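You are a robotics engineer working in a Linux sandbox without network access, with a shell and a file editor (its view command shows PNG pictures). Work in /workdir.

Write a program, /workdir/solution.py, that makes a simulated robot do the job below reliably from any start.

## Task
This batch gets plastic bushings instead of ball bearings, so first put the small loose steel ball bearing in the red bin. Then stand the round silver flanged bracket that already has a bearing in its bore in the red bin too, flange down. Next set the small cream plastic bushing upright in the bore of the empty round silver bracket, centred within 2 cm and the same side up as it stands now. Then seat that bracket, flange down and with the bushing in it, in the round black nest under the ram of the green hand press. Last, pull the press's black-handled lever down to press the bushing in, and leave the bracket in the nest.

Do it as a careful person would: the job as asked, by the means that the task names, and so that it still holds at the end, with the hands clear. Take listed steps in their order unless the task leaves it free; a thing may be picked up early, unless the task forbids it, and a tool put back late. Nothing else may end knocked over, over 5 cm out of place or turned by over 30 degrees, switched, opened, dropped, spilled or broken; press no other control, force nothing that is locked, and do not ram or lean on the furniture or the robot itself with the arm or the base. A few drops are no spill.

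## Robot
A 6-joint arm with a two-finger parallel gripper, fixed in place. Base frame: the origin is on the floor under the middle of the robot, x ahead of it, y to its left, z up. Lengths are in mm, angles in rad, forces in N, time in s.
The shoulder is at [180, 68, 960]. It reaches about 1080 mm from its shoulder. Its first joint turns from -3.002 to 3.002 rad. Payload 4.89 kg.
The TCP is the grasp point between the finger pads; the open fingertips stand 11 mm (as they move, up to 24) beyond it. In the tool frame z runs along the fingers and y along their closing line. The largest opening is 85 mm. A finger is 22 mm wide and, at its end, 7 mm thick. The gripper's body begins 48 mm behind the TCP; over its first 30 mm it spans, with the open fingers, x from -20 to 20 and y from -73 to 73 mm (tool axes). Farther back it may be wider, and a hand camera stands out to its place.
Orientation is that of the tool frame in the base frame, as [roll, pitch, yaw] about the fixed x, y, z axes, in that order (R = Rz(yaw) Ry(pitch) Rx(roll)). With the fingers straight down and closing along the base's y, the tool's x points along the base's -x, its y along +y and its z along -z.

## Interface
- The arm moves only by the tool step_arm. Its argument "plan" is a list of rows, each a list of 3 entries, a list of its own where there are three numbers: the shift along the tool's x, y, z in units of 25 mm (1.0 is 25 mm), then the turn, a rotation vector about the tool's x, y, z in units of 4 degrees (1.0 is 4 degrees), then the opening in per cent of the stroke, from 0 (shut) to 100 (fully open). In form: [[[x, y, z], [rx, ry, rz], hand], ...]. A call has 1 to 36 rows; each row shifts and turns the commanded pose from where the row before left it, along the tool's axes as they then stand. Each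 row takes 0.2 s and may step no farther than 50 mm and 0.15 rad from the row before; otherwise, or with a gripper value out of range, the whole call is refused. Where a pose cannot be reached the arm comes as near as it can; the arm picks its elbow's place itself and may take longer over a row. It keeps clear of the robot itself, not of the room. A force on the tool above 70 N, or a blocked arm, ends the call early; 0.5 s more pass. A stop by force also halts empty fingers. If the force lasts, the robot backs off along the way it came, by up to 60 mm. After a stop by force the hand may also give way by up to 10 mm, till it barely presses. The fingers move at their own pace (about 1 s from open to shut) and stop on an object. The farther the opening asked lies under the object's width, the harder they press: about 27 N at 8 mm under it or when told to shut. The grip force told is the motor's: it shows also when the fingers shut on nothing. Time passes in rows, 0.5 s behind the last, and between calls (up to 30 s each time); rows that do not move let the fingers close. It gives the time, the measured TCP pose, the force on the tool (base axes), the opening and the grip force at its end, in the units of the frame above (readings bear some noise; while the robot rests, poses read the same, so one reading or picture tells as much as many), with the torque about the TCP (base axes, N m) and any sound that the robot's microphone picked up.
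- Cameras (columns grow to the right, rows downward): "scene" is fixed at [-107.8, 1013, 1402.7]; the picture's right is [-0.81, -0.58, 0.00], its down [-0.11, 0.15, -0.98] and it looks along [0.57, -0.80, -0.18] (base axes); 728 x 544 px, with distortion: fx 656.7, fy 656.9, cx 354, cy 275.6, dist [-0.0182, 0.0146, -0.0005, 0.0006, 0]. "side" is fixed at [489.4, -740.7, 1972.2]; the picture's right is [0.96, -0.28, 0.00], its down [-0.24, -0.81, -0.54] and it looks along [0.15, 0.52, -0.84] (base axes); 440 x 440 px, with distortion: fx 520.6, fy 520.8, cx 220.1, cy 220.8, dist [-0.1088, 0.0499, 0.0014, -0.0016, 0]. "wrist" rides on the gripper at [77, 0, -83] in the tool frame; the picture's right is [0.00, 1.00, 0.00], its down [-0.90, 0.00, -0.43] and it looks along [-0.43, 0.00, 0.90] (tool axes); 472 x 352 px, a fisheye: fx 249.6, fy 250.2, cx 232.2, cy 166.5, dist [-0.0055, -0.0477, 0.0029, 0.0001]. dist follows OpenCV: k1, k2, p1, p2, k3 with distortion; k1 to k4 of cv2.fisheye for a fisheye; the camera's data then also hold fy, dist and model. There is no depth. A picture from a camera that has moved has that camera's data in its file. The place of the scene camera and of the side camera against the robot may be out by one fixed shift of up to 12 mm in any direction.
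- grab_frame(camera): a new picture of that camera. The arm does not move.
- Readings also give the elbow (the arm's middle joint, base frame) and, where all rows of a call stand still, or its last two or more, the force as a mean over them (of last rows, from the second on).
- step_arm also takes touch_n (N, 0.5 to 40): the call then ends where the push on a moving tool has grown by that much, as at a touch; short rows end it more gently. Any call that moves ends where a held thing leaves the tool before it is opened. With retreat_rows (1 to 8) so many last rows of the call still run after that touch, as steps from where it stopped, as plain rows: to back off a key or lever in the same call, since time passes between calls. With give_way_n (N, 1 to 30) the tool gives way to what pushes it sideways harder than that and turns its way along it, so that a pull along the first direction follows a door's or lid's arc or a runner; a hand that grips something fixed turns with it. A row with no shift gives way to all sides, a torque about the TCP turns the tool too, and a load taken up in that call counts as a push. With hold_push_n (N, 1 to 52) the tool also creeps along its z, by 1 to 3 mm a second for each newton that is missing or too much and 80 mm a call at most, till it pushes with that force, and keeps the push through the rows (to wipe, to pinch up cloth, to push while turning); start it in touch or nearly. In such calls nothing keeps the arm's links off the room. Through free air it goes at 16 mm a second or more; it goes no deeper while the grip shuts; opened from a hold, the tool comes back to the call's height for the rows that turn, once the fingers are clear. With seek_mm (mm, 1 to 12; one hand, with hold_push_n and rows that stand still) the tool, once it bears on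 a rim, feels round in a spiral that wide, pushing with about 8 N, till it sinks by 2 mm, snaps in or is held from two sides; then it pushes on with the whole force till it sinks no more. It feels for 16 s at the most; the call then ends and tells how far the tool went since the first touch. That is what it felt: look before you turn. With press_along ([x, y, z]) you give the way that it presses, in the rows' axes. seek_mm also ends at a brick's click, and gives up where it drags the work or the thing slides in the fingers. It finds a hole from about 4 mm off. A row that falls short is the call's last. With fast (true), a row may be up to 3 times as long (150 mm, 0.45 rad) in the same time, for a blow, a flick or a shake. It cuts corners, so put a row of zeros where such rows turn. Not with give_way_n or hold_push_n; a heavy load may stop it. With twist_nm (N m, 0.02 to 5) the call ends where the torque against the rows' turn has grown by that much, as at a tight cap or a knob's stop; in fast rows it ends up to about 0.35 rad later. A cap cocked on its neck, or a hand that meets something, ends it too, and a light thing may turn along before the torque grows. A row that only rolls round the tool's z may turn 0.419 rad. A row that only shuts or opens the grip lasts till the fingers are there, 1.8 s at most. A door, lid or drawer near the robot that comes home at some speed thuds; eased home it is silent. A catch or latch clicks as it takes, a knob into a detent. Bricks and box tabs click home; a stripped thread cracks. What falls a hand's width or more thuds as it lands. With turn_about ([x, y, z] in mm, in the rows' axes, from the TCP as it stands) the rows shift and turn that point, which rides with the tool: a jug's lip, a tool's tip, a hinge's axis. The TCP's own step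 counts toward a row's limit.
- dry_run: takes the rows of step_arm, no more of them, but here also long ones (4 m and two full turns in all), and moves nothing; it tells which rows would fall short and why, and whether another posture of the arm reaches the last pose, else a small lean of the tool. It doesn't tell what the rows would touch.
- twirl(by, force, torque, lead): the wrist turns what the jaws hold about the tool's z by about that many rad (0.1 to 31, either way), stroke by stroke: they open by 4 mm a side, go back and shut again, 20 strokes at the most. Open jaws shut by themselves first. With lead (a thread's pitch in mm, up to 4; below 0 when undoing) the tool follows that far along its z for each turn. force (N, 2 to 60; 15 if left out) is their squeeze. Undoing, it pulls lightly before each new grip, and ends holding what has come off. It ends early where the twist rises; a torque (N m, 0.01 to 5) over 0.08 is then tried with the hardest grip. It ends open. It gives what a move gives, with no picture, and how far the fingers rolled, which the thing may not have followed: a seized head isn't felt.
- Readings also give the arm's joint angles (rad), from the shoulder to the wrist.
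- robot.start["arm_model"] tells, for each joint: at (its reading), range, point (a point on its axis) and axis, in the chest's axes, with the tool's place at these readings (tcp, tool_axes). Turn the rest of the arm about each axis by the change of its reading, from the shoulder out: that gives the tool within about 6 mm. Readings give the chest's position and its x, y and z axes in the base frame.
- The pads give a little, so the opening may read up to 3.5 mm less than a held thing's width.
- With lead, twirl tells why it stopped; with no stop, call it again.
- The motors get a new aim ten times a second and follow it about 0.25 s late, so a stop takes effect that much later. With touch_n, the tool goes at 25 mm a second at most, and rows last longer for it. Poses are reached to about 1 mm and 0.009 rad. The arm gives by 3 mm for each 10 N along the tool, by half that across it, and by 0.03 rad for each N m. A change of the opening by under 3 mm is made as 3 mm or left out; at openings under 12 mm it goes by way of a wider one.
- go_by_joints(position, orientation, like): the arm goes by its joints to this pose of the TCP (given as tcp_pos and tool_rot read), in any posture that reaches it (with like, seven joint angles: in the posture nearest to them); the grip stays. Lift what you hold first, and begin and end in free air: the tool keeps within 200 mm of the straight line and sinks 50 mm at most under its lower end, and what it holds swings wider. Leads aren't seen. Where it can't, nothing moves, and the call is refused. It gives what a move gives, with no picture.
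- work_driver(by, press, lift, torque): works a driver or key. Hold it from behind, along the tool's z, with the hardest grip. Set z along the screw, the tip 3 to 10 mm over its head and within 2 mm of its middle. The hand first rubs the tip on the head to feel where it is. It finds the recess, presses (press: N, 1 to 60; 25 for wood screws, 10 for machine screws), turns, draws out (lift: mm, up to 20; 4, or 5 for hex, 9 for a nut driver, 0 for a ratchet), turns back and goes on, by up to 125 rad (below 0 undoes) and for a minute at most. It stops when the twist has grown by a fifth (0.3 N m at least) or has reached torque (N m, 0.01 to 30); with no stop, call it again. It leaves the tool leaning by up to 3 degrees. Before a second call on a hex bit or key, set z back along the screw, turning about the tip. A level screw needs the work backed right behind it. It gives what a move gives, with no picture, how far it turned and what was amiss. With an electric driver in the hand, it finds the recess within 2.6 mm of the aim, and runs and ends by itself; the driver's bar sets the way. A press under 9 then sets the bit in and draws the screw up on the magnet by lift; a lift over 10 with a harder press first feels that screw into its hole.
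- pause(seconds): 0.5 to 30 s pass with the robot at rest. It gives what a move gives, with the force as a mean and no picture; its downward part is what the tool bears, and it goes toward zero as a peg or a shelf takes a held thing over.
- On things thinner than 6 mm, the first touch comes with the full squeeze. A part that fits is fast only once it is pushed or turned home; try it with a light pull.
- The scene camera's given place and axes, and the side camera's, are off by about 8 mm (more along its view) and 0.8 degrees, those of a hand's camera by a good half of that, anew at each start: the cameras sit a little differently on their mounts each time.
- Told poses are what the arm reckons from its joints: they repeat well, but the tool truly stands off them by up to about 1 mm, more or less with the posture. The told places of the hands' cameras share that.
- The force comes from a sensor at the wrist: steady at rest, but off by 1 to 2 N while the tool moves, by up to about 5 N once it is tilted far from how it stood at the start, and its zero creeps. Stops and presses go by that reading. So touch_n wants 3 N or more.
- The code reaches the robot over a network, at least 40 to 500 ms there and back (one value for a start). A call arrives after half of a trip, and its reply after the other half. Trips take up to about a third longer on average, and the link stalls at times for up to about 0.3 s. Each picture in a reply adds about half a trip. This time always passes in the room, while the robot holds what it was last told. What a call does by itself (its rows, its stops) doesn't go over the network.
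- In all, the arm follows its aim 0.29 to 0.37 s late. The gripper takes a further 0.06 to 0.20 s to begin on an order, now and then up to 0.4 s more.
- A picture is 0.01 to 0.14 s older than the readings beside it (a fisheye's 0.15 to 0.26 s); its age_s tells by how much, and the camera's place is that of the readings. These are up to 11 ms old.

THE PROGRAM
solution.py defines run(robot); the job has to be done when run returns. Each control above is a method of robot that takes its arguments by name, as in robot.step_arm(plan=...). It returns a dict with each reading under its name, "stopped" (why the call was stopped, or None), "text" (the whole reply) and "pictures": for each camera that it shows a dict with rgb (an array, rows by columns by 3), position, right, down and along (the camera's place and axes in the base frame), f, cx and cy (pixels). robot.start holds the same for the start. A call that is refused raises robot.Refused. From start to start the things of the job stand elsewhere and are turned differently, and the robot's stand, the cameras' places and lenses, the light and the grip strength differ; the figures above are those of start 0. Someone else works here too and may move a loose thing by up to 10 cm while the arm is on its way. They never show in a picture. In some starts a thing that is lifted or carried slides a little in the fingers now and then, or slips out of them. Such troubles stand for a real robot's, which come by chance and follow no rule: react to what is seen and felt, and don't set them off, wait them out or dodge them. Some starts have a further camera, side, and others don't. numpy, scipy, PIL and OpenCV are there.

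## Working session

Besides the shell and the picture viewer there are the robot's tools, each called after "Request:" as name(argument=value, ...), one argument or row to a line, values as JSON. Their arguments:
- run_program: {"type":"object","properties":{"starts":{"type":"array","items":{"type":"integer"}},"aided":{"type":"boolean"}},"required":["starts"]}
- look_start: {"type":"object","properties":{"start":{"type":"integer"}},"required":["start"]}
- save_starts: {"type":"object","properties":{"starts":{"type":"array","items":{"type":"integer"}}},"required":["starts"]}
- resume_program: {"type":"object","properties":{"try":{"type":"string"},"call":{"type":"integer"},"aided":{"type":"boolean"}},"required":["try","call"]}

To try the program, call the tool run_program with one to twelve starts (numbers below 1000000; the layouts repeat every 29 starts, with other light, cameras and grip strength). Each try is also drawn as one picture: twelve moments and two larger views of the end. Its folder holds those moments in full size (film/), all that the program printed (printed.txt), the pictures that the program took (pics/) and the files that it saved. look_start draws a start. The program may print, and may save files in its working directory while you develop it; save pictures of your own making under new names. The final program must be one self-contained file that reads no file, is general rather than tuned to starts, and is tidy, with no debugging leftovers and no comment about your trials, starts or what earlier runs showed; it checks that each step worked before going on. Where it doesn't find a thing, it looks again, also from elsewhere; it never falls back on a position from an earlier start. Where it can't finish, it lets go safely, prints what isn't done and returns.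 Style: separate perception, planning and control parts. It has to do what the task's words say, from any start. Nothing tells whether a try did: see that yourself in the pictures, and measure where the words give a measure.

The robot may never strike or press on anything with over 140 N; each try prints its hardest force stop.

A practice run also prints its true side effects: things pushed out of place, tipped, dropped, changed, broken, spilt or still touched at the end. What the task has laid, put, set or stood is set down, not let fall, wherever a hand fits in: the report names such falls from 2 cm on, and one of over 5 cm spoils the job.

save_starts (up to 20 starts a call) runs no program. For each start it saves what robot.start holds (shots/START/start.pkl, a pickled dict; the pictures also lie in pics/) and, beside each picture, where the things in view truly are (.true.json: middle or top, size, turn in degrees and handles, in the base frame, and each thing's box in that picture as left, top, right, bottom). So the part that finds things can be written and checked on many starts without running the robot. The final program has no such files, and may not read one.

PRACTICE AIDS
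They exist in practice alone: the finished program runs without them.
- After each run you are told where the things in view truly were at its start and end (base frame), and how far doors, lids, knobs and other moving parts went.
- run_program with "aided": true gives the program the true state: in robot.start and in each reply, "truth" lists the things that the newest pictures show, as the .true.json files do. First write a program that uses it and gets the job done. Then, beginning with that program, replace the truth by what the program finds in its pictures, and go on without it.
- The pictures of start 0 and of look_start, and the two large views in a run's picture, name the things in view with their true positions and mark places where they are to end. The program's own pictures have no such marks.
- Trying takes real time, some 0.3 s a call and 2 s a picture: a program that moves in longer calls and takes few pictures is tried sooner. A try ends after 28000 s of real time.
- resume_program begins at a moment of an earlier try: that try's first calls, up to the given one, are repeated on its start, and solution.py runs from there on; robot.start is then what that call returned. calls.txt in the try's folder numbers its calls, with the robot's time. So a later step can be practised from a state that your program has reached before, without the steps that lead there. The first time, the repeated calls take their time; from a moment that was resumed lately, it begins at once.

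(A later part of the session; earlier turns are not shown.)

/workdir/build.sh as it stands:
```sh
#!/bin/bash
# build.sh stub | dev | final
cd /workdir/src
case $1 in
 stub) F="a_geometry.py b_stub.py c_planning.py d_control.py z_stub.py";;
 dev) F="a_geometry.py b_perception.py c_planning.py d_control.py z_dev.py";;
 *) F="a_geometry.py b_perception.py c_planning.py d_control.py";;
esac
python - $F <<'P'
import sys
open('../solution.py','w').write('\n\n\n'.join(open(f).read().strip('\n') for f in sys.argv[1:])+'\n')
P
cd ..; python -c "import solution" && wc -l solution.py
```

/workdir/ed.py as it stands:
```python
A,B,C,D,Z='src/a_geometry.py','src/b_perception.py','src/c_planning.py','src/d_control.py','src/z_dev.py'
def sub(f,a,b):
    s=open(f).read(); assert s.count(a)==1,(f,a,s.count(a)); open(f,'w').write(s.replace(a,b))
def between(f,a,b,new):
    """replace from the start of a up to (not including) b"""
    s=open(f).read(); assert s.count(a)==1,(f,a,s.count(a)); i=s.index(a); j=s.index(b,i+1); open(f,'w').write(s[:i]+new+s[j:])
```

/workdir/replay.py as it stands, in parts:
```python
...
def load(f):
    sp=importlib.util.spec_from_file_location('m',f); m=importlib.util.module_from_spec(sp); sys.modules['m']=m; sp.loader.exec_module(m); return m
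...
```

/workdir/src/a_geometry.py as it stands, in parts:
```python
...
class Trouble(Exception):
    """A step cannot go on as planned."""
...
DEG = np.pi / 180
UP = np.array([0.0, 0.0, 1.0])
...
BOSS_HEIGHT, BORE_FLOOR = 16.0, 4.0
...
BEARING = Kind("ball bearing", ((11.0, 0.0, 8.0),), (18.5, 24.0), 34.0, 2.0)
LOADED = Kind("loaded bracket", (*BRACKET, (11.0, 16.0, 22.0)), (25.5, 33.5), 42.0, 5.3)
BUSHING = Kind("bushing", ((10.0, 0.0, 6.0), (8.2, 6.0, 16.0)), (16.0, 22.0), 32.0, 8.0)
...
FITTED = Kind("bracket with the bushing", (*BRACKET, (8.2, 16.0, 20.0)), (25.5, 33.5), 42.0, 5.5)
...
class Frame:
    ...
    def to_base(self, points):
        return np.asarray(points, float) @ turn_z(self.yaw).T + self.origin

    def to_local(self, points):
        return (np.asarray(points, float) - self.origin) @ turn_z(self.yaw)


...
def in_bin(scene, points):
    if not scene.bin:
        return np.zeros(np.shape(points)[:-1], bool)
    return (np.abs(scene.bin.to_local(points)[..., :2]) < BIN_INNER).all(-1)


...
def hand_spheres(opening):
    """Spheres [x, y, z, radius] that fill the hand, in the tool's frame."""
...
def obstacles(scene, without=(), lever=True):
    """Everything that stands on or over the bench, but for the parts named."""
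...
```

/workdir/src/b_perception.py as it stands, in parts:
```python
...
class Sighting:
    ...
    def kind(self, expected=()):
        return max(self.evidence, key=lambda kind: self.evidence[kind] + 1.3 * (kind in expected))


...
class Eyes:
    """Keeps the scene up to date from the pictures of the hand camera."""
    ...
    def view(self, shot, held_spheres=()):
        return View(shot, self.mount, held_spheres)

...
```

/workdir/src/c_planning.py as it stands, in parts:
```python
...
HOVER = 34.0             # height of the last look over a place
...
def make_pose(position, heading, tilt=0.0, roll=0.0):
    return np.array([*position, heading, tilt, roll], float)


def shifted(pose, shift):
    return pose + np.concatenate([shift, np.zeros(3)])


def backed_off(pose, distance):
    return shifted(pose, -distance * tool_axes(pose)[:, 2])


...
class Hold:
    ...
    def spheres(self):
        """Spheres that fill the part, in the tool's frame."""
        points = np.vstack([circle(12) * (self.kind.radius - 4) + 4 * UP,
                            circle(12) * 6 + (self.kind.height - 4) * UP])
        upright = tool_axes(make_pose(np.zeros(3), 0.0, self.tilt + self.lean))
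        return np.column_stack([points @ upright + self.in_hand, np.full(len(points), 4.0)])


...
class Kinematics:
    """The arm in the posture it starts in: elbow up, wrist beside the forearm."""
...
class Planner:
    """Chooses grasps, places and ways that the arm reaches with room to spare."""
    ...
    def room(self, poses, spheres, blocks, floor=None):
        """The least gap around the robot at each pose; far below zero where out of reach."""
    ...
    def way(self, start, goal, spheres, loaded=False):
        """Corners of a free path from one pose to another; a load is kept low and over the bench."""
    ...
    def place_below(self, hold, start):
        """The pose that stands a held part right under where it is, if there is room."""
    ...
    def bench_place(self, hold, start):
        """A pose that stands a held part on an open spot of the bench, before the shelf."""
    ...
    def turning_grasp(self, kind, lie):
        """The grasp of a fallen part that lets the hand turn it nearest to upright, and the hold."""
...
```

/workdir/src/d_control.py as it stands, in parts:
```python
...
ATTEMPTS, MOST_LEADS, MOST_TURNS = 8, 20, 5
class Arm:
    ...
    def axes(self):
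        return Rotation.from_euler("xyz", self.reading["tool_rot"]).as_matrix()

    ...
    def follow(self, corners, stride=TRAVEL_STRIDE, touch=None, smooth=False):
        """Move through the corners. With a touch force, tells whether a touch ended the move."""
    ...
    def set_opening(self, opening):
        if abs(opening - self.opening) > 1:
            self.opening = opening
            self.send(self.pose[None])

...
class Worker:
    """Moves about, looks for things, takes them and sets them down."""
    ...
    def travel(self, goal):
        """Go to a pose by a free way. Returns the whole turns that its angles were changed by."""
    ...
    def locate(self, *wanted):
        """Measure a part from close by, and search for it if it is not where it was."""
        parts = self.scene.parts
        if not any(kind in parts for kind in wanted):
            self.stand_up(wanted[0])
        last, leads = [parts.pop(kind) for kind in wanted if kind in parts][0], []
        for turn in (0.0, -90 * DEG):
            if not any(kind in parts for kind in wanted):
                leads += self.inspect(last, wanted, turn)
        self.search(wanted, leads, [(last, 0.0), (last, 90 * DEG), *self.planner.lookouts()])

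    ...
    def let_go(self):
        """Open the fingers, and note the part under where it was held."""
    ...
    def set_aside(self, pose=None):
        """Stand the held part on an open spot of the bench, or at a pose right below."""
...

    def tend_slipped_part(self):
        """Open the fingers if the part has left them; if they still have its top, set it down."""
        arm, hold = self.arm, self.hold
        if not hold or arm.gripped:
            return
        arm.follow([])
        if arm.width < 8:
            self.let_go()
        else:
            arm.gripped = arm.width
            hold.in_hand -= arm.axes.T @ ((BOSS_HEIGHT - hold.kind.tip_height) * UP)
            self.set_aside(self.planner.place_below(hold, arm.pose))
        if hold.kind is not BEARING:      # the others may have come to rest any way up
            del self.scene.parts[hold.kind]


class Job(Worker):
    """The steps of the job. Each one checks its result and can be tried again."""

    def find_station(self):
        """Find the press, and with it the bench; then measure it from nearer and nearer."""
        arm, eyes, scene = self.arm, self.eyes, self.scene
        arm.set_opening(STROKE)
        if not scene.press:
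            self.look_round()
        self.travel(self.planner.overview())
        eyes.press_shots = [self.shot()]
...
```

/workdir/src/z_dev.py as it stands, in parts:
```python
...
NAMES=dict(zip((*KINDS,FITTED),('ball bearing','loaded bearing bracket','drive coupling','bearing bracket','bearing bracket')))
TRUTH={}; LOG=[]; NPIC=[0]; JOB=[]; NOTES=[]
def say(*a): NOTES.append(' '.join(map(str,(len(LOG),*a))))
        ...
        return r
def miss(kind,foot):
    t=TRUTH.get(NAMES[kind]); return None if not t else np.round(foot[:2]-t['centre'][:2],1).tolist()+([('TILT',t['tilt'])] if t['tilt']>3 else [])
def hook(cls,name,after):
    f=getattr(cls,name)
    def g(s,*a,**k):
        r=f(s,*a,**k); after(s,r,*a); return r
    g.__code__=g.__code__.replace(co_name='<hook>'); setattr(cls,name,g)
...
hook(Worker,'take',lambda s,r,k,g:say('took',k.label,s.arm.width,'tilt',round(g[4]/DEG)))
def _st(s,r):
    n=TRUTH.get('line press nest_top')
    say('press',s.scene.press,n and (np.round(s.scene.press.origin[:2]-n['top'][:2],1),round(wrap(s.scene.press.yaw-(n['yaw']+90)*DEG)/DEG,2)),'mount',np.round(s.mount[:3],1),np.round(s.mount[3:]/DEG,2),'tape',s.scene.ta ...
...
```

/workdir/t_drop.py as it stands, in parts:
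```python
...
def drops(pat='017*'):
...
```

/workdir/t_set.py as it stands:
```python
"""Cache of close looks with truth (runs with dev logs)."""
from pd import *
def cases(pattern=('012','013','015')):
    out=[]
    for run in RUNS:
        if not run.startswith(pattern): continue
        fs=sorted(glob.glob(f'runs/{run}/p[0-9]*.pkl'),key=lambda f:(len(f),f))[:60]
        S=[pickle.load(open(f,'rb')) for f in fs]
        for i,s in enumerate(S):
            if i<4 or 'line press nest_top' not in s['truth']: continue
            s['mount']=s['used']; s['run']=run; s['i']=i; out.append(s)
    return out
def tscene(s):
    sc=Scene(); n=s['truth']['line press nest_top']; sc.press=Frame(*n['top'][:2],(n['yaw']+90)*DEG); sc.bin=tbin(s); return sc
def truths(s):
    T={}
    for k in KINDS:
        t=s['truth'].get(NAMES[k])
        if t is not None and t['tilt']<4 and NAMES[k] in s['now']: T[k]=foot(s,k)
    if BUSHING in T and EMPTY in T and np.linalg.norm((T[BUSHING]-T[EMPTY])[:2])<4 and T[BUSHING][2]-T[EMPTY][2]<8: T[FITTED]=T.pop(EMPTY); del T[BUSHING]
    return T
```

```bash
cd /workdir; python - <<'E'
from ed import *
between(D,'''    def tend_slipped_part(self):''','''

class Job(''','''    def tend_held_part(self):
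        """Open the fingers if a part has slipped out of them; set it down if they hold it badly."""
        arm, hold = self.arm, self.hold
        if not hold or arm.gripped and hold.kind.upright:
            return
        arm.follow([])
        if arm.gripped:
            self.set_aside()
        elif arm.width < 8:
            self.let_go()
        else:
            arm.gripped = arm.width
            hold.in_hand -= arm.axes.T @ ((BOSS_HEIGHT - hold.kind.tip_height) * UP)
            self.set_aside(self.planner.place_below(hold, arm.pose))
        if hold.kind is not BEARING:      # the others may have come to rest the wrong way up
            del self.scene.parts[hold.kind]
''')
s=open(D).read().replace('tend_slipped_part','tend_held_part'); open(D,'w').write(s)
sub(D,'''        parts = self.scene.parts
        for _ in range(MOST_TURNS):''','''        parts = self.scene.parts
        if self.hold:
            self.set_aside()
        for _ in range(MOST_TURNS):''')
sub(Z,"def miss(kind,foot):\n    t=TRUTH.get(NAMES[kind])","NAMES.update({k.fallen:v for k,v in NAMES.items()})\ndef miss(kind,foot):\n    t=TRUTH.get(NAMES[kind])")
sub(Z,"def _st(s,r):",'''def _lie(s,r,views,kind,place,reach):
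    t=TRUTH.get(NAMES[kind],{}); say('p%d'%(NPIC[0]-1),'LIE',kind.label,len(views),reach,r and (round(r.lean/DEG),round(float(r.score),2),miss(kind,r.place)),'true',t.get('tilt'),t and s.scene.press.to_local(t['centre']).round(),t and bool(in_bin(s.scene,t['centre'])))
hook(Eyes,'lie',_lie)
hook(Planner,'turning_grasp',lambda s,r,k,l:l.lean>0 and say('TURN',r[1] and (round(r[0][4]/DEG),round(r[1].tilt/DEG),round(r[1].lean/DEG))))
hook(Worker,'grip',lambda s,r,h:h.kind.upright or say('rim grip',s.arm.width))
def _st(s,r):''')
E
cat > src/z_topple.py <<'E'
_take=Worker.take; _done=set()
def _topple(job,kind,grasp):
    _take(job,kind,grasp); arm,pl,sc=job.arm,job.planner,job.scene
    if kind in _done: return
    _done.add(kind); rng=np.random.default_rng(int(abs(arm.robot.start['pictures']['wrist']['f'])*1e4)+int(kind.height))
    if kind is BEARING or rng.random()>0.8: return
    where=rng.choice({LOADED:['bin','bin','bench'],BUSHING:['bench'],FITTED:['press','press','bench']}[kind])
    for n in range(200):
        if where=='bin': spot=sc.bin.to_base([rng.uniform(-70,70),rng.uniform(-45,45),rng.uniform(850,880)])
        elif where=='press': spot=sc.press.to_base([rng.uniform(-40,20),rng.uniform(10,65),rng.uniform(835,850)])
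        else: spot=pl.bench_place(job.hold,arm.pose)[:3]*[1,1,0]+[*rng.uniform(-15,15,2),rng.uniform(795,820)]
        turn=rng.uniform(50,90)*rng.choice([-1,1]) if where!='press' else 0
        if kind is BUSHING and rng.random()<0.35: turn=0
        pose=make_pose(spot,rng.uniform(-np.pi,np.pi),job.hold.tilt+turn*DEG)
        if pl.room(pose,job.spheres(),obstacles(sc),floor=0.)[0]>10 and abs(pose[4])<65*DEG:
            try: job.travel(pose); break
            except OutOfReach: pass
    else: return
    arm.gripped=0.; arm.set_opening(60); arm.follow([backed_off(arm.pose,12)]); arm.set_opening(0); say('FORCED',kind.label,where,round(turn))
    raise Trouble('forced drop')
Worker.take=_topple
E
cat > t_tmp.py <<'E'
from t_drop import *
for c in sorted(drops(),key=lambda c:c['kind'].label):
    if c['t']['tilt']<5 or (c['run']=='017_start138' and c['kind'] is BUSHING): continue
    k=c['kind']; s0=c['S'][0]; sc=tscene(s0); P=np.array(c['t']['centre'],float); sc.parts={a:b for a,b in truths({**s0,'now':list(NAMES.values())}).items() if a!=k}
    lie=Eyes(sc).lie([view(s) for s in c['S'][1:4]],k,P,0); pl=Planner(Kinematics(pickle.load(open(f"runs/{c['run']}/start.pkl",'rb'))),sc); t=time.time()
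    if not lie: print(c['run'],'none'); continue
    g,h=pl.turning_grasp(k.fallen,lie); msg=''
    if h:
        try: p=pl.bench_place(h,g); w=pl.way(shifted(g,14*UP),shifted(p,HOVER*UP),np.vstack([hand_spheres(2*k.radius),h.spheres()]),True); msg='top %d'%(np.array(w)[:,2].max()-750)
        except Trouble as e: msg=str(e)
    print(c['run'],k.label,round(lie.lean/DEG),sc.bin.to_local(P).round() if in_bin(sc,P) else '',h and (np.round(np.array([g[4],h.tilt,h.lean])/DEG),h.in_hand),msg,'%.1fs'%(time.time()-t))
E
python t_tmp.py; python t_plan.py "range(0,29,3)"
```

```text
017_start134 bushing 90  (array([ 26., -55.,  -9.]), array([-2.7 , -0.  , 22.05])) top 50 0.2s
017_start135 bushing 90  (array([  2., -55., -33.]), array([-3.  , -0.  , 17.82])) top 49 0.2s
017_start136 bushing 90  (array([-31.,  42.,  17.]), array([ 2.58, -0.  , 22.27])) top 52 0.2s
017_start137 bushing 90  (array([ 26., -55.,  -9.]), array([-2.7 , -0.  , 22.05])) top 50 0.2s
017_start139 bushing 180  (array([ 34., -55., -91.]), array([-1.67, -0.  , 15.25])) top 49 0.8s
017_start140 bushing 180  (array([ 34., -55., -91.]), array([-1.67, -0.  , 15.25])) top 49 0.8s
017_start142 bushing 90  (array([ 26., -55.,  -9.]), array([-2.7 ,  0.  , 22.05])) top 50 0.2s
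017_start138 empty bracket 180  (array([ 42., -55., -83.]), array([-1.34,  0.  , 13.4 ])) top 79 0.5s
017_start140 empty bracket 180  (array([ 42., -55., -83.]), array([-1.34,  0.  , 13.4 ])) top 63 0.7s
017_start131 loaded bracket 160 [ 57. -45. 771.] None  0.1s
017_start133 loaded bracket 180 [-19. -35. 768.] (array([  10.,  -55., -115.]), array([-0.34,  0.  , 12.92])) top 145 0.6s
017_start136 loaded bracket 125 [ 71.  39. 771.] None  0.1s
017_start137 loaded bracket 125 [-30.   6. 771.] (array([  2., -55., -69.]), array([-1.63,  0.33, 13.79])) top 145 0.4s
017_start138 loaded bracket 180 [ 64. -36. 768.] None  0.2s
017_start139 loaded bracket 125 [ 31.  46. 771.] None  0.0s
017_start140 loaded bracket 140 [ 35. -43. 772.] None  0.1s
017_start142 loaded bracket 180 [ 73. -41. 768.] None  0.2s
0 (t0 g17) w67^126_0 (t0 g14) (t0 g32) w75^129_75 (t0 g16) (t0 g40) (t0 g60) w26^73_65 (t45 g23) w46^95_223 nest h-40 g10 5s
3 s39/15 (t0 g60) w72^126_44 (t0 g14) (t15 g35) w75^131_34 (t15 g18) (t8 g58) (t8 g23) w47^75_47 (t45 g23) w47^95_159 nest h-40 g10 5s
6 s44/15 (t0 g26) w72^126_44 (t0 g14) (t22 g7) w73^131_29 (t22 g15) (t0 g16) (t0 g60) w23^73_41 (t45 g23) w41^95_92 nest h-40 g10 5s
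9 (t0 g32) w70^126_0 (t0 g14) (t8 g33) w184^130_0 (t8 g15) (t0 g41) (t0 g21) w23^73_38 (t45 g23) w45^95_159 nest h-40 g10 5s
12 s35/15 (t0 g41) w68^126_0 (t0 g14) (t22 g21) w69^131_0 (t22 g15) (t0 g60) (t0 g14) w68^73_177 (t45 g15) w37^95_58 nest h-40 g10 5s
15 (t8 g13) w65^127_0 (t8 g16) (t0 g52) w71^129_0 (t0 g16) (t0 g24) (t0 g60) w22^73_25 (t45 g23) w39^95_82 nest h-59 g9 5s
18 (t8 g60) w72^127_0 (t8 g12) (t8 g13) OFFMID w83^130_0 (t8 g7) (t0 g60) (t0 g60) w26^73_179 (t45 g23) w45^95_181 nest h-40 g10 5s
21 (t-15 g7) w56^128_0 (t-15 g17) (t0 g20) w64^129_0 (t0 g16) (t0 g60) (t0 g40) w70^73_96 (t45 g23) w45^95_151 nest h-40 g10 5s
24 (t0 g14) w60^126_0 (t0 g14) (t-8 g40) w68^130_0 (t-8 g18) (t0 g60) (t0 g60) w25^73_96 (t45 g23) w48^95_343 nest h-40 g10 5s
27 (t15 g38) w70^128_22 (t15 g11) (t-22 g60) w67^131_0 (t-22 g20) e433 s35/15 (t0 g60) (t0 g60) w22^73_23 (t45 g23) w47^95_277 nest h-40 g10 6s
```

```bash
cd /workdir
./build.sh dev; cat src/z_topple.py >> solution.py
```

```text
2004 solution.py
```

Request:
run_program(
  starts=[143,144,145,146,147,148,149,150,151,152],
  aided=true,
)

```text
start 143: the program ran to its end; ended at 952 s after 337 calls; force stops 0; side effects: coupling tipped; picture: runs/018_start143/film.png
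truly, at the start (base frame, mm): ball bearing middle [903.0, 6.0, 754.0], turned -133.0 degrees; red reject bin middle [972.0, -229.0, 787.0], turned -1.0 degrees; loaded bearing bracket middle [958.0, -60.0, 758.0], turned -50.0 degrees; red reject bin top [972.0, -229.0, 753.0], turned -1.0 degrees; drive coupling middle [766.0, 97.0, 758.0], turned -86.0 degrees; bearing bracket middle [743.0, 32.0, 758.0], turned 14.0 degrees; line press nest top [790.0, -380.0, 800.0], turned -90.0 degrees; line press lever middle [849.0, -434.0, 1265.0], turned to -0.0 degrees (shut 0.0, open 100.0)
truly, at the end (base frame, mm): ball bearing middle [949.0, -208.0, 758.0], turned -142.0 degrees; red reject bin middle [972.0, -230.0, 787.0], turned -1.0 degrees; loaded bearing bracket middle [991.0, -245.0, 762.0], turned 111.0 degrees; red reject bin top [972.0, -230.0, 753.0], turned -1.0 degrees; drive coupling middle [859.0, -247.0, 759.0], turned -25.0 degrees; bearing bracket middle [842.0, -280.0, 763.0], turned 110.0 degrees; line press nest top [790.0, -380.0, 800.0], turned -90.0 degrees; line press lever middle [849.0, -434.0, 1265.0], turned to -0.0 degrees (shut 0.0, open 100.0); line press ram middle [790.0, -380.0, 1025.0], slid to 0.0 (shut 0.0, open 40.0); voltage source power switch middle [986.0, -325.0, 1326.0], turned to -0.0 degrees (shut 0.0, open 50.0)
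truly, parts that move: line press lever turns from 0 (shut) to 100 (open) degrees: -0 at the start, -0 to -0 on the way, -0 at the end; line press ram slides from 0 (shut) to 40 (open) mm: 0 at the start, 0 to 0 on the way, 0 at the end; ball bearing slides from 0 (shut) to 6 (open) mm: 0 at the start, 0 to 0 on the way, 0 at the end; voltage source power switch turns from 0 (shut) to 50 (open) degrees: -0 at the start, -0 to -0 on the way, -0 at the end; power meter power switch turns from 0 (shut) to 50 (open) degrees: -0 at the start, -0 to -0 on the way, -0 at the end
Trying to stand the loaded bracket in the bin: forced drop.
Trying to set the bushing in the empty bracket: forced drop.
Trying to seat the bracket in the nest: forced drop.
Trying to seat the bracket in the nest: the hand has no room to take the empty bracket.
Trying to seat the bracket in the nest: the hand has no room to take the empty bracket.
Trying to seat the bracket in the nest: the hand has no room to take the empty bracket.
Trying to seat the bracket in the nest: the hand has no room to take the empty bracket.
Trying to seat the bracket in the nest: the hand has no room to take the empty bracket.
Trying to seat the bracket in the nest: the hand has no room to take the empty bracket.
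Trying to seat the bracket in the nest: the hand has no room to take the empty bracket.
Not done: seat the bracket in the nest; press the bushing in.

start 144: the program ran to its end; ended at 664 s after 224 calls; force stops 0; side effects: line bracket tipped; line bracket was dropped, not set down; picture: runs/018_start144/film.png
truly, at the start (base frame, mm): ball bearing middle [839.0, -126.0, 754.0], turned 94.0 degrees; red reject bin middle [979.0, -35.0, 787.0], turned 164.0 degrees; loaded bearing bracket middle [826.0, -251.0, 758.0], turned -30.0 degrees; red reject bin top [979.0, -35.0, 753.0], turned 164.0 degrees; drive coupling middle [791.0, 61.0, 758.0], turned 168.0 degrees; bearing bracket middle [822.0, -29.0, 758.0], turned 12.0 degrees; line press nest top [790.0, -380.0, 800.0], turned -90.0 degrees; line press lever middle [849.0, -434.0, 1265.0], turned to -0.0 degrees (shut 0.0, open 100.0)
truly, at the end (base frame, mm): ball bearing middle [952.0, -50.0, 758.0], turned 103.0 degrees; red reject bin middle [979.0, -35.0, 787.0], turned 164.0 degrees; loaded bearing bracket middle [937.0, -1.0, 771.0], turned -53.0 degrees; red reject bin top [979.0, -35.0, 753.0], turned 164.0 degrees; drive coupling middle [791.0, 61.0, 758.0], turned 168.0 degrees; bearing bracket middle [822.0, -29.0, 758.0], turned 12.0 degrees; line press nest top [790.0, -380.0, 800.0], turned -90.0 degrees; line press lever middle [849.0, -434.0, 1265.0], turned to -0.0 degrees (shut 0.0, open 100.0); line press ram middle [790.0, -380.0, 1025.0], slid to 0.0 (shut 0.0, open 40.0)
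truly, parts that move: line press lever turns from 0 (shut) to 100 (open) degrees: -0 at the start, -0 to -0 on the way, -0 at the end; line press ram slides from 0 (shut) to 40 (open) mm: 0 at the start, 0 to 0 on the way, 0 at the end; ball bearing slides from 0 (shut) to 6 (open) mm: 0 at the start, 0 to 0 on the way, 0 at the end; power meter power switch turns from 0 (shut) to 50 (open) degrees: -0 at the start, -0 to -0 on the way, -0 at the end
Trying to stand the loaded bracket in the bin: forced drop.
Trying to stand the loaded bracket in the bin: the hand has no room to take the loaded bracket.
Trying to stand the loaded bracket in the bin: the hand has no room to take the loaded bracket.
Trying to stand the loaded bracket in the bin: the hand has no room to take the loaded bracket.
Trying to stand the loaded bracket in the bin: the hand has no room to take the loaded bracket.
Trying to stand the loaded bracket in the bin: the hand has no room to take the loaded bracket.
Trying to stand the loaded bracket in the bin: the hand has no room to take the loaded bracket.
Trying to stand the loaded bracket in the bin: the hand has no room to take the loaded bracket.
Not done: stand the loaded bracket in the bin; set the bushing in the empty bracket; seat the bracket in the nest; press the bushing in.

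start 145: the program ran to its end; ended at 4660 s after 1469 calls; force stops 0; side effects: coupling tipped; picture: runs/018_start145/film.png
truly, at the start (base frame, mm): ball bearing middle [925.0, -164.0, 754.0], turned 40.0 degrees; red reject bin middle [909.0, 27.0, 787.0], turned -49.0 degrees; loaded bearing bracket middle [703.0, -221.0, 758.0], turned 66.0 degrees; red reject bin top [909.0, 27.0, 753.0], turned -49.0 degrees; drive coupling middle [793.0, 190.0, 758.0], turned 129.0 degrees; bearing bracket middle [709.0, -33.0, 758.0], turned 88.0 degrees; line press nest top [740.0, -380.0, 800.0], turned -90.0 degrees; line press lever middle [799.0, -434.0, 1265.0], turned to -0.0 degrees (shut 0.0, open 100.0)
truly, at the end (base frame, mm): ball bearing middle [912.0, 57.0, 758.0], turned 55.0 degrees; red reject bin middle [911.0, 25.0, 787.0], turned -49.0 degrees; loaded bearing bracket middle [911.0, 1.0, 762.0], turned -25.0 degrees; red reject bin top [911.0, 25.0, 753.0], turned -49.0 degrees; drive coupling middle [791.0, -264.0, 759.0], turned 4.0 degrees; bearing bracket middle [819.0, -118.0, 758.0], turned 99.0 degrees; line press nest top [740.0, -380.0, 800.0], turned -90.0 degrees; line press lever middle [799.0, -434.0, 1265.0], turned to -0.0 degrees (shut 0.0, open 100.0); line press ram middle [740.0, -380.0, 1025.0], slid to 0.0 (shut 0.0, open 40.0); voltage source power switch middle [936.0, -325.0, 1326.0], turned to -0.0 degrees (shut 0.0, open 50.0)
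truly, parts that move: line press lever turns from 0 (shut) to 100 (open) degrees: -0 at the start, -0 to -0 on the way, -0 at the end; line press ram slides from 0 (shut) to 40 (open) mm: 0 at the start, 0 to 0 on the way, 0 at the end; ball bearing slides from 0 (shut) to 6 (open) mm: 0 at the start, 0 to 0 on the way, 0 at the end; voltage source power switch turns from 0 (shut) to 50 (open) degrees: -0 at the start, -0 to -0 on the way, -0 at the end; power meter power switch turns from 0 (shut) to 50 (open) degrees: -0 at the start, -0 to -0 on the way, -0 at the end
Trying to stand the loaded bracket in the bin: forced drop.
Trying to stand the loaded bracket in the bin: the hand has no room to take the loaded bracket.
Trying to stand the loaded bracket in the bin: the hand has no room to take the loaded bracket.
Trying to set the bushing in the empty bracket: forced drop.
Trying to seat the bracket in the nest: forced drop.
Trying to seat the bracket in the nest: the empty bracket does not stand upright.
Trying to seat the bracket in the nest: the empty bracket does not stand upright.
Trying to seat the bracket in the nest: the empty bracket does not stand upright.
Trying to seat the bracket in the nest: the empty bracket does not stand upright.
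Trying to seat the bracket in the nest: the empty bracket does not stand upright.
Trying to seat the bracket in the nest: the empty bracket does not stand upright.
Trying to seat the bracket in the nest: the empty bracket does not stand upright.
Not done: seat the bracket in the nest; press the bushing in.

start 146: the program ran to its end; ended at 1045 s after 398 calls; force stops 0; side effects: none; picture: runs/018_start146/film.png
truly, at the start (base frame, mm): ball bearing middle [749.0, 3.0, 754.0], turned 89.0 degrees; red reject bin middle [913.0, -70.0, 787.0], turned 154.0 degrees; loaded bearing bracket middle [878.0, -246.0, 758.0], turned 164.0 degrees; red reject bin top [913.0, -70.0, 753.0], turned 154.0 degrees; drive coupling middle [972.0, 140.0, 758.0], turned 111.0 degrees; bearing bracket middle [823.0, 104.0, 758.0], turned 57.0 degrees; line press nest top [790.0, -380.0, 800.0], turned -90.0 degrees; line press lever middle [849.0, -434.0, 1265.0], turned to -0.0 degrees (shut 0.0, open 100.0)
truly, at the end (base frame, mm): ball bearing middle [883.0, -80.0, 758.0], turned 86.0 degrees; red reject bin middle [913.0, -70.0, 787.0], turned 154.0 degrees; loaded bearing bracket middle [936.0, -68.0, 762.0], turned 117.0 degrees; red reject bin top [913.0, -70.0, 753.0], turned 154.0 degrees; drive coupling middle [789.0, -377.0, 812.0], turned -96.0 degrees; bearing bracket middle [790.0, -379.0, 808.0], turned 28.0 degrees; line press nest top [790.0, -380.0, 800.0], turned -90.0 degrees; line press lever middle [849.0, -434.0, 1265.0], turned to -0.0 degrees (shut 0.0, open 100.0); line press ram middle [790.0, -380.0, 1025.0], slid to 0.0 (shut 0.0, open 40.0); voltage source power switch middle [986.0, -325.0, 1326.0], turned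 to -0.0 degrees (shut 0.0, open 50.0)
truly, parts that move: line press lever turns from 0 (shut) to 100 (open) degrees: -0 at the start, -0 to 92.1 on the way, -0 at the end; line press ram slides from 0 (shut) to 40 (open) mm: 0 at the start, 0 to 36.8 on the way, 0 at the end; ball bearing slides from 0 (shut) to 6 (open) mm: 0 at the start, 0 to 0 on the way, 0 at the end; voltage source power switch turns from 0 (shut) to 50 (open) degrees: -0 at the start, -0 to -0 on the way, -0 at the end; power meter power switch turns from 0 (shut) to 50 (open) degrees: -0 at the start, -0 to -0 on the way, -0 at the end; voltage source dial turns from 0 (shut) to 240 (open) degrees: 0 at the start, 0 to 0 on the way, 0 at the end
Trying to stand the loaded bracket in the bin: forced drop.
Trying to set the bushing in the empty bracket: forced drop.
Trying to seat the bracket in the nest: the fingers have lost their hold.
The job is done.

start 147: the program ran to its end; ended at 3853 s after 1354 calls; force stops 0; side effects: coupling tipped; picture: runs/018_start147/film.png
truly, at the start (base frame, mm): ball bearing middle [760.0, -194.0, 754.0], turned 91.0 degrees; red reject bin middle [936.0, 141.0, 787.0], turned 171.0 degrees; loaded bearing bracket middle [816.0, 2.0, 758.0], turned -105.0 degrees; red reject bin top [936.0, 141.0, 753.0], turned 171.0 degrees; drive coupling middle [780.0, 157.0, 758.0], turned -140.0 degrees; bearing bracket middle [716.0, 103.0, 758.0], turned -95.0 degrees; line press nest top [740.0, -380.0, 800.0], turned -90.0 degrees; line press lever middle [799.0, -434.0, 1265.0], turned to -0.0 degrees (shut 0.0, open 100.0)
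truly, at the end (base frame, mm): ball bearing middle [917.0, 164.0, 758.0], turned 127.0 degrees; red reject bin middle [936.0, 141.0, 787.0], turned 171.0 degrees; loaded bearing bracket middle [951.0, 125.0, 762.0], turned 179.0 degrees; red reject bin top [936.0, 141.0, 753.0], turned 171.0 degrees; drive coupling middle [745.0, -280.0, 758.0], turned 51.0 degrees; bearing bracket middle [784.0, -1.0, 758.0], turned 113.0 degrees; line press nest top [740.0, -380.0, 800.0], turned -90.0 degrees; line press lever middle [799.0, -434.0, 1265.0], turned to -0.0 degrees (shut 0.0, open 100.0); line press ram middle [740.0, -380.0, 1025.0], slid to 0.0 (shut 0.0, open 40.0); voltage source power switch middle [936.0, -325.0, 1326.0], turned to -0.0 degrees (shut 0.0, open 50.0)
truly, parts that move: line press lever turns from 0 (shut) to 100 (open) degrees: -0 at the start, -0 to -0 on the way, -0 at the end; line press ram slides from 0 (shut) to 40 (open) mm: 0 at the start, 0 to 0 on the way, 0 at the end; ball bearing slides from 0 (shut) to 6 (open) mm: 0 at the start, 0 to 0 on the way, 0 at the end; voltage source power switch turns from 0 (shut) to 50 (open) degrees: -0 at the start, -0 to -0 on the way, -0 at the end; power meter power switch turns from 0 (shut) to 50 (open) degrees: -0 at the start, -0 to -0 on the way, -0 at the end
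Trying to put the ball bearing in the bin: the ball bearing is not where it was.
Trying to stand the loaded bracket in the bin: forced drop.
Trying to set the bushing in the empty bracket: forced drop.
Trying to seat the bracket in the nest: forced drop.
Trying to seat the bracket in the nest: the empty bracket does not stand upright.
Trying to seat the bracket in the nest: the empty bracket does not stand upright.
Trying to seat the bracket in the nest: the empty bracket does not stand upright.
Trying to seat the bracket in the nest: the empty bracket does not stand upright.
Trying to seat the bracket in the nest: the empty bracket does not stand upright.
Trying to seat the bracket in the nest: the empty bracket does not stand upright.
Trying to seat the bracket in the nest: the empty bracket does not stand upright.
Not done: seat the bracket in the nest; press the bushing in.

start 148: the program ran to its end; ended at 2401 s after 645 calls; force stops 0; side effects: none; picture: runs/018_start148/film.png
truly, at the start (base frame, mm): ball bearing middle [679.0, -59.0, 754.0], turned -69.0 degrees; red reject bin middle [896.0, 113.0, 787.0], turned -55.0 degrees; loaded bearing bracket middle [858.0, -222.0, 758.0], turned 84.0 degrees; red reject bin top [896.0, 113.0, 753.0], turned -55.0 degrees; drive coupling middle [710.0, 198.0, 758.0], turned 76.0 degrees; bearing bracket middle [940.0, -205.0, 758.0], turned 111.0 degrees; line press nest top [740.0, -380.0, 800.0], turned -90.0 degrees; line press lever middle [799.0, -434.0, 1265.0], turned to -0.0 degrees (shut 0.0, open 100.0)
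truly, at the end (base frame, mm): ball bearing middle [865.0, 121.0, 758.0], turned -51.0 degrees; red reject bin middle [896.0, 113.0, 787.0], turned -55.0 degrees; loaded bearing bracket middle [919.0, 103.0, 762.0], turned -37.0 degrees; red reject bin top [896.0, 113.0, 753.0], turned -55.0 degrees; drive coupling middle [826.0, -290.0, 758.0], turned -7.0 degrees; bearing bracket middle [796.0, -157.0, 758.0], turned 58.0 degrees; line press nest top [740.0, -380.0, 800.0], turned -90.0 degrees; line press lever middle [799.0, -434.0, 1265.0], turned to -0.0 degrees (shut 0.0, open 100.0); line press ram middle [740.0, -380.0, 1025.0], slid to 0.0 (shut 0.0, open 40.0); voltage source power switch middle [936.0, -325.0, 1326.0], turned to -0.0 degrees (shut 0.0, open 50.0)
truly, parts that move: line press lever turns from 0 (shut) to 100 (open) degrees: -0 at the start, -0 to -0 on the way, -0 at the end; line press ram slides from 0 (shut) to 40 (open) mm: 0 at the start, 0 to 0 on the way, 0 at the end; ball bearing slides from 0 (shut) to 6 (open) mm: 0 at the start, 0 to 0 on the way, 0 at the end; voltage source power switch turns from 0 (shut) to 50 (open) degrees: -0 at the start, -0 to -0 on the way, -0 at the end; power meter power switch turns from 0 (shut) to 50 (open) degrees: -0 at the start, -0 to -0 on the way, -0 at the end
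Trying to stand the loaded bracket in the bin: forced drop.
Trying to stand the loaded bracket in the bin: the hand has no room to take the loaded bracket.
solution.py:757: RuntimeWarning: invalid value encountered in divide
  return patch, edges / (np.abs(edges).sum() / girth) ** 0.75 / girth
Trying to stand the loaded bracket in the bin: the hand has no room to take the loaded bracket.
Trying to set the bushing in the empty bracket: forced drop.
Trying to seat the bracket in the nest: forced drop.
Trying to seat the bracket in the nest: the bushing has left the bracket.
Trying to set the bushing in the empty bracket: the hand has no room to take the bushing.
Trying to set the bushing in the empty bracket: the hand has no room to take the bushing.
Trying to set the bushing in the empty bracket: the hand has no room to take the bushing.
Trying to set the bushing in the empty bracket: the hand has no room to take the bushing.
Trying to set the bushing in the empty bracket: the hand has no room to take the bushing.
Trying to set the bushing in the empty bracket: the hand has no room to take the bushing.
Trying to set the bushing in the empty bracket: the hand has no room to take the bushing.
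Not done: set the bushing in the empty bracket; seat the bracket in the nest; press the bushing in.

start 149: the program ran to its end; ended at 563 s after 213 calls; force stops 0; side effects: line bracket tipped; line bracket was dropped, not set down; picture: runs/018_start149/film.png
truly, at the start (base frame, mm): ball bearing middle [787.0, -244.0, 754.0], turned 163.0 degrees; red reject bin middle [923.0, 33.0, 787.0], turned 17.0 degrees; loaded bearing bracket middle [719.0, -247.0, 758.0], turned -2.0 degrees; red reject bin top [923.0, 33.0, 753.0], turned 17.0 degrees; drive coupling middle [748.0, 68.0, 758.0], turned -82.0 degrees; bearing bracket middle [854.0, -251.0, 758.0], turned 141.0 degrees; line press nest top [790.0, -380.0, 800.0], turned -90.0 degrees; line press lever middle [849.0, -434.0, 1265.0], turned to -0.0 degrees (shut 0.0, open 100.0)
truly, at the end (base frame, mm): ball bearing middle [932.0, 140.0, 758.0], turned -171.0 degrees; red reject bin middle [957.0, 125.0, 787.0], turned 16.0 degrees; loaded bearing bracket middle [899.0, 147.0, 768.0], turned -46.0 degrees; red reject bin top [957.0, 125.0, 753.0], turned 16.0 degrees; drive coupling middle [748.0, 68.0, 758.0], turned -82.0 degrees; bearing bracket middle [854.0, -251.0, 758.0], turned 141.0 degrees; line press nest top [790.0, -380.0, 800.0], turned -90.0 degrees; line press lever middle [849.0, -434.0, 1265.0], turned to -0.0 degrees (shut 0.0, open 100.0); line press ram middle [790.0, -380.0, 1025.0], slid to 0.0 (shut 0.0, open 40.0)
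truly, parts that move: line press lever turns from 0 (shut) to 100 (open) degrees: -0 at the start, -0 to -0 on the way, -0 at the end; line press ram slides from 0 (shut) to 40 (open) mm: 0 at the start, 0 to 0 on the way, 0 at the end; ball bearing slides from 0 (shut) to 6 (open) mm: 0 at the start, 0 to 0 on the way, 0 at the end; voltage source power switch turns from 0 (shut) to 50 (open) degrees: -0 at the start, -0 to -0 on the way, -0 at the end; power meter power switch turns from 0 (shut) to 50 (open) degrees: -0 at the start, -0 to -0 on the way, -0 at the end
Trying to stand the loaded bracket in the bin: forced drop.
Trying to stand the loaded bracket in the bin: the hand has no room to take the loaded bracket.
Trying to stand the loaded bracket in the bin: the hand has no room to take the loaded bracket.
Trying to stand the loaded bracket in the bin: the hand has no room to take the loaded bracket.
Trying to stand the loaded bracket in the bin: the hand has no room to take the loaded bracket.
Trying to stand the loaded bracket in the bin: the hand has no room to take the loaded bracket.
Trying to stand the loaded bracket in the bin: the hand has no room to take the loaded bracket.
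Trying to stand the loaded bracket in the bin: the hand has no room to take the loaded bracket.
Not done: stand the loaded bracket in the bin; set the bushing in the empty bracket; seat the bracket in the nest; press the bushing in.

start 150: the program ran to its end; ended at 1100 s after 435 calls; force stops 0; side effects: none; picture: runs/018_start150/film.png
truly, at the start (base frame, mm): ball bearing middle [784.0, -266.0, 754.0], turned -118.0 degrees; red reject bin middle [938.0, -165.0, 787.0], turned -12.0 degrees; loaded bearing bracket middle [726.0, -226.0, 758.0], turned 107.0 degrees; red reject bin top [938.0, -165.0, 753.0], turned -12.0 degrees; drive coupling middle [757.0, 152.0, 758.0], turned -39.0 degrees; bearing bracket middle [941.0, -31.0, 758.0], turned 24.0 degrees; line press nest top [790.0, -380.0, 800.0], turned -90.0 degrees; line press lever middle [849.0, -434.0, 1265.0], turned to -0.0 degrees (shut 0.0, open 100.0)
truly, at the end (base frame, mm): ball bearing middle [917.0, -154.0, 758.0], turned -110.0 degrees; red reject bin middle [897.0, -130.0, 787.0], turned -12.0 degrees; loaded bearing bracket middle [880.0, -111.0, 762.0], turned 62.0 degrees; red reject bin top [897.0, -130.0, 753.0], turned -12.0 degrees; drive coupling middle [791.0, -381.0, 812.0], turned 142.0 degrees; bearing bracket middle [791.0, -381.0, 808.0], turned 91.0 degrees; line press nest top [790.0, -380.0, 800.0], turned -90.0 degrees; line press lever middle [849.0, -434.0, 1265.0], turned to -0.0 degrees (shut 0.0, open 100.0); line press ram middle [790.0, -380.0, 1025.0], slid to 0.0 (shut 0.0, open 40.0); voltage source power switch middle [986.0, -325.0, 1326.0], turned to -0.0 degrees (shut 0.0, open 50.0)
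truly, parts that move: line press lever turns from 0 (shut) to 100 (open) degrees: -0 at the start, -0 to 92.1 on the way, -0 at the end; line press ram slides from 0 (shut) to 40 (open) mm: 0 at the start, 0 to 36.8 on the way, 0 at the end; ball bearing slides from 0 (shut) to 6 (open) mm: 0 at the start, 0 to 0 on the way, 0 at the end; voltage source power switch turns from 0 (shut) to 50 (open) degrees: -0 at the start, -0 to -0 on the way, -0 at the end; power meter power switch turns from 0 (shut) to 50 (open) degrees: -0 at the start, -0 to -0 on the way, -0 at the end; voltage source dial turns from 0 (shut) to 240 (open) degrees: 0 at the start, 0 to 0 on the way, 0 at the end
Trying to stand the loaded bracket in the bin: forced drop.
Trying to set the bushing in the empty bracket: forced drop.
Trying to seat the bracket in the nest: forced drop.
Trying to seat the bracket in the nest: the bushing has left the bracket.
Trying to seat the bracket in the nest: the bracket had to be moved to where the hand has room.
The job is done.

start 151: the program ran to its end; ended at 2629 s after 614 calls; force stops 0; side effects: line bracket tipped; line bracket was dropped, not set down; picture: runs/018_start151/film.png
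truly, at the start (base frame, mm): ball bearing middle [711.0, -199.0, 754.0], turned -40.0 degrees; red reject bin middle [925.0, -25.0, 787.0], turned -61.0 degrees; loaded bearing bracket middle [971.0, -320.0, 758.0], turned -173.0 degrees; red reject bin top [925.0, -25.0, 753.0], turned -61.0 degrees; drive coupling middle [780.0, -306.0, 758.0], turned -131.0 degrees; bearing bracket middle [770.0, -220.0, 758.0], turned 163.0 degrees; line press nest top [790.0, -430.0, 800.0], turned -90.0 degrees; line press lever middle [849.0, -484.0, 1265.0], turned to -0.0 degrees (shut 0.0, open 100.0)
truly, at the end (base frame, mm): ball bearing middle [915.0, -58.0, 758.0], turned -16.0 degrees; red reject bin middle [926.0, -27.0, 787.0], turned -61.0 degrees; loaded bearing bracket middle [971.0, -54.0, 771.0], turned 149.0 degrees; drive coupling middle [780.0, -306.0, 758.0], turned -131.0 degrees; bearing bracket middle [770.0, -220.0, 758.0], turned 163.0 degrees; line press nest top [790.0, -430.0, 800.0], turned -90.0 degrees; line press lever middle [849.0, -484.0, 1265.0], turned to -0.0 degrees (shut 0.0, open 100.0); line press ram middle [790.0, -430.0, 1025.0], slid to 0.0 (shut 0.0, open 40.0)
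truly, parts that move: line press lever turns from 0 (shut) to 100 (open) degrees: -0 at the start, -0 to -0 on the way, -0 at the end; line press ram slides from 0 (shut) to 40 (open) mm: 0 at the start, 0 to 0 on the way, 0 at the end; ball bearing slides from 0 (shut) to 6 (open) mm: 0 at the start, 0 to 0 on the way, 0 at the end; voltage source power switch turns from 0 (shut) to 50 (open) degrees: -0 at the start, -0 to -0 on the way, -0 at the end; voltage source dial turns from 0 (shut) to 240 (open) degrees: 0 at the start, 0 to 0 on the way, 0 at the end
Trying to stand the loaded bracket in the bin: forced drop.
Trying to stand the loaded bracket in the bin: the fingers missed the loaded bracket.
Trying to stand the loaded bracket in the bin: the hand has no room to take the loaded bracket.
Trying to stand the loaded bracket in the bin: the hand has no room to take the loaded bracket.
Trying to stand the loaded bracket in the bin: the hand has no room to take the loaded bracket.
Trying to stand the loaded bracket in the bin: the fingers have lost their hold.
Trying to stand the loaded bracket in the bin: the fingers have lost their hold.
Trying to stand the loaded bracket in the bin: the hand has no room to take the loaded bracket.
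Not done: stand the loaded bracket in the bin; set the bushing in the empty bracket; seat the bracket in the nest; press the bushing in.

start 152: the program ran to its end; ended at 604 s after 211 calls; force stops 0; side effects: line bracket tipped; line bracket was dropped, not set down; picture: runs/018_start152/film.png
truly, at the start (base frame, mm): ball bearing middle [742.0, -98.0, 754.0], turned 41.0 degrees; red reject bin middle [909.0, 26.0, 787.0], turned -103.0 degrees; loaded bearing bracket middle [673.0, -173.0, 758.0], turned -101.0 degrees; red reject bin top [909.0, 26.0, 753.0], turned -103.0 degrees; drive coupling middle [861.0, 167.0, 758.0], turned 85.0 degrees; bearing bracket middle [900.0, -204.0, 758.0], turned -175.0 degrees; line press nest top [740.0, -380.0, 800.0], turned -90.0 degrees; line press lever middle [799.0, -434.0, 1265.0], turned to -0.0 degrees (shut 0.0, open 100.0)
truly, at the end (base frame, mm): ball bearing middle [846.0, 47.0, 758.0], turned -37.0 degrees; red reject bin middle [817.0, 27.0, 787.0], turned -100.0 degrees; loaded bearing bracket middle [774.0, -38.0, 768.0], turned 169.0 degrees; red reject bin top [817.0, 27.0, 753.0], turned -100.0 degrees; drive coupling middle [861.0, 167.0, 758.0], turned 85.0 degrees; bearing bracket middle [900.0, -204.0, 758.0], turned -175.0 degrees; line press nest top [740.0, -380.0, 800.0], turned -90.0 degrees; line press lever middle [799.0, -434.0, 1265.0], turned to -0.0 degrees (shut 0.0, open 100.0); line press ram middle [740.0, -380.0, 1025.0], slid to 0.0 (shut 0.0, open 40.0)
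truly, parts that move: line press lever turns from 0 (shut) to 100 (open) degrees: -0 at the start, -0 to -0 on the way, -0 at the end; line press ram slides from 0 (shut) to 40 (open) mm: 0 at the start, 0 to 0 on the way, 0 at the end; ball bearing slides from 0 (shut) to 6 (open) mm: 0 at the start, 0 to 0 on the way, 0 at the end; voltage source power switch turns from 0 (shut) to 50 (open) degrees: -0 at the start, -0 to -0 on the way, -0 at the end; power meter power switch turns from 0 (shut) to 50 (open) degrees: -0 at the start, -0 to -0 on the way, -0 at the end
Trying to stand the loaded bracket in the bin: forced drop.
Trying to stand the loaded bracket in the bin: the hand has no room to take the loaded bracket.
Trying to stand the loaded bracket in the bin: the hand has no room to take the loaded bracket.
Trying to stand the loaded bracket in the bin: the hand has no room to take the loaded bracket.
Trying to stand the loaded bracket in the bin: the hand has no room to take the loaded bracket.
Trying to stand the loaded bracket in the bin: the hand has no room to take the loaded bracket.
Trying to stand the loaded bracket in the bin: the hand has no room to take the loaded bracket.
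Trying to stand the loaded bracket in the bin: the hand has no room to take the loaded bracket.
Not done: stand the loaded bracket in the bin; set the bushing in the empty bracket; seat the bracket in the nest; press the bushing in.
```

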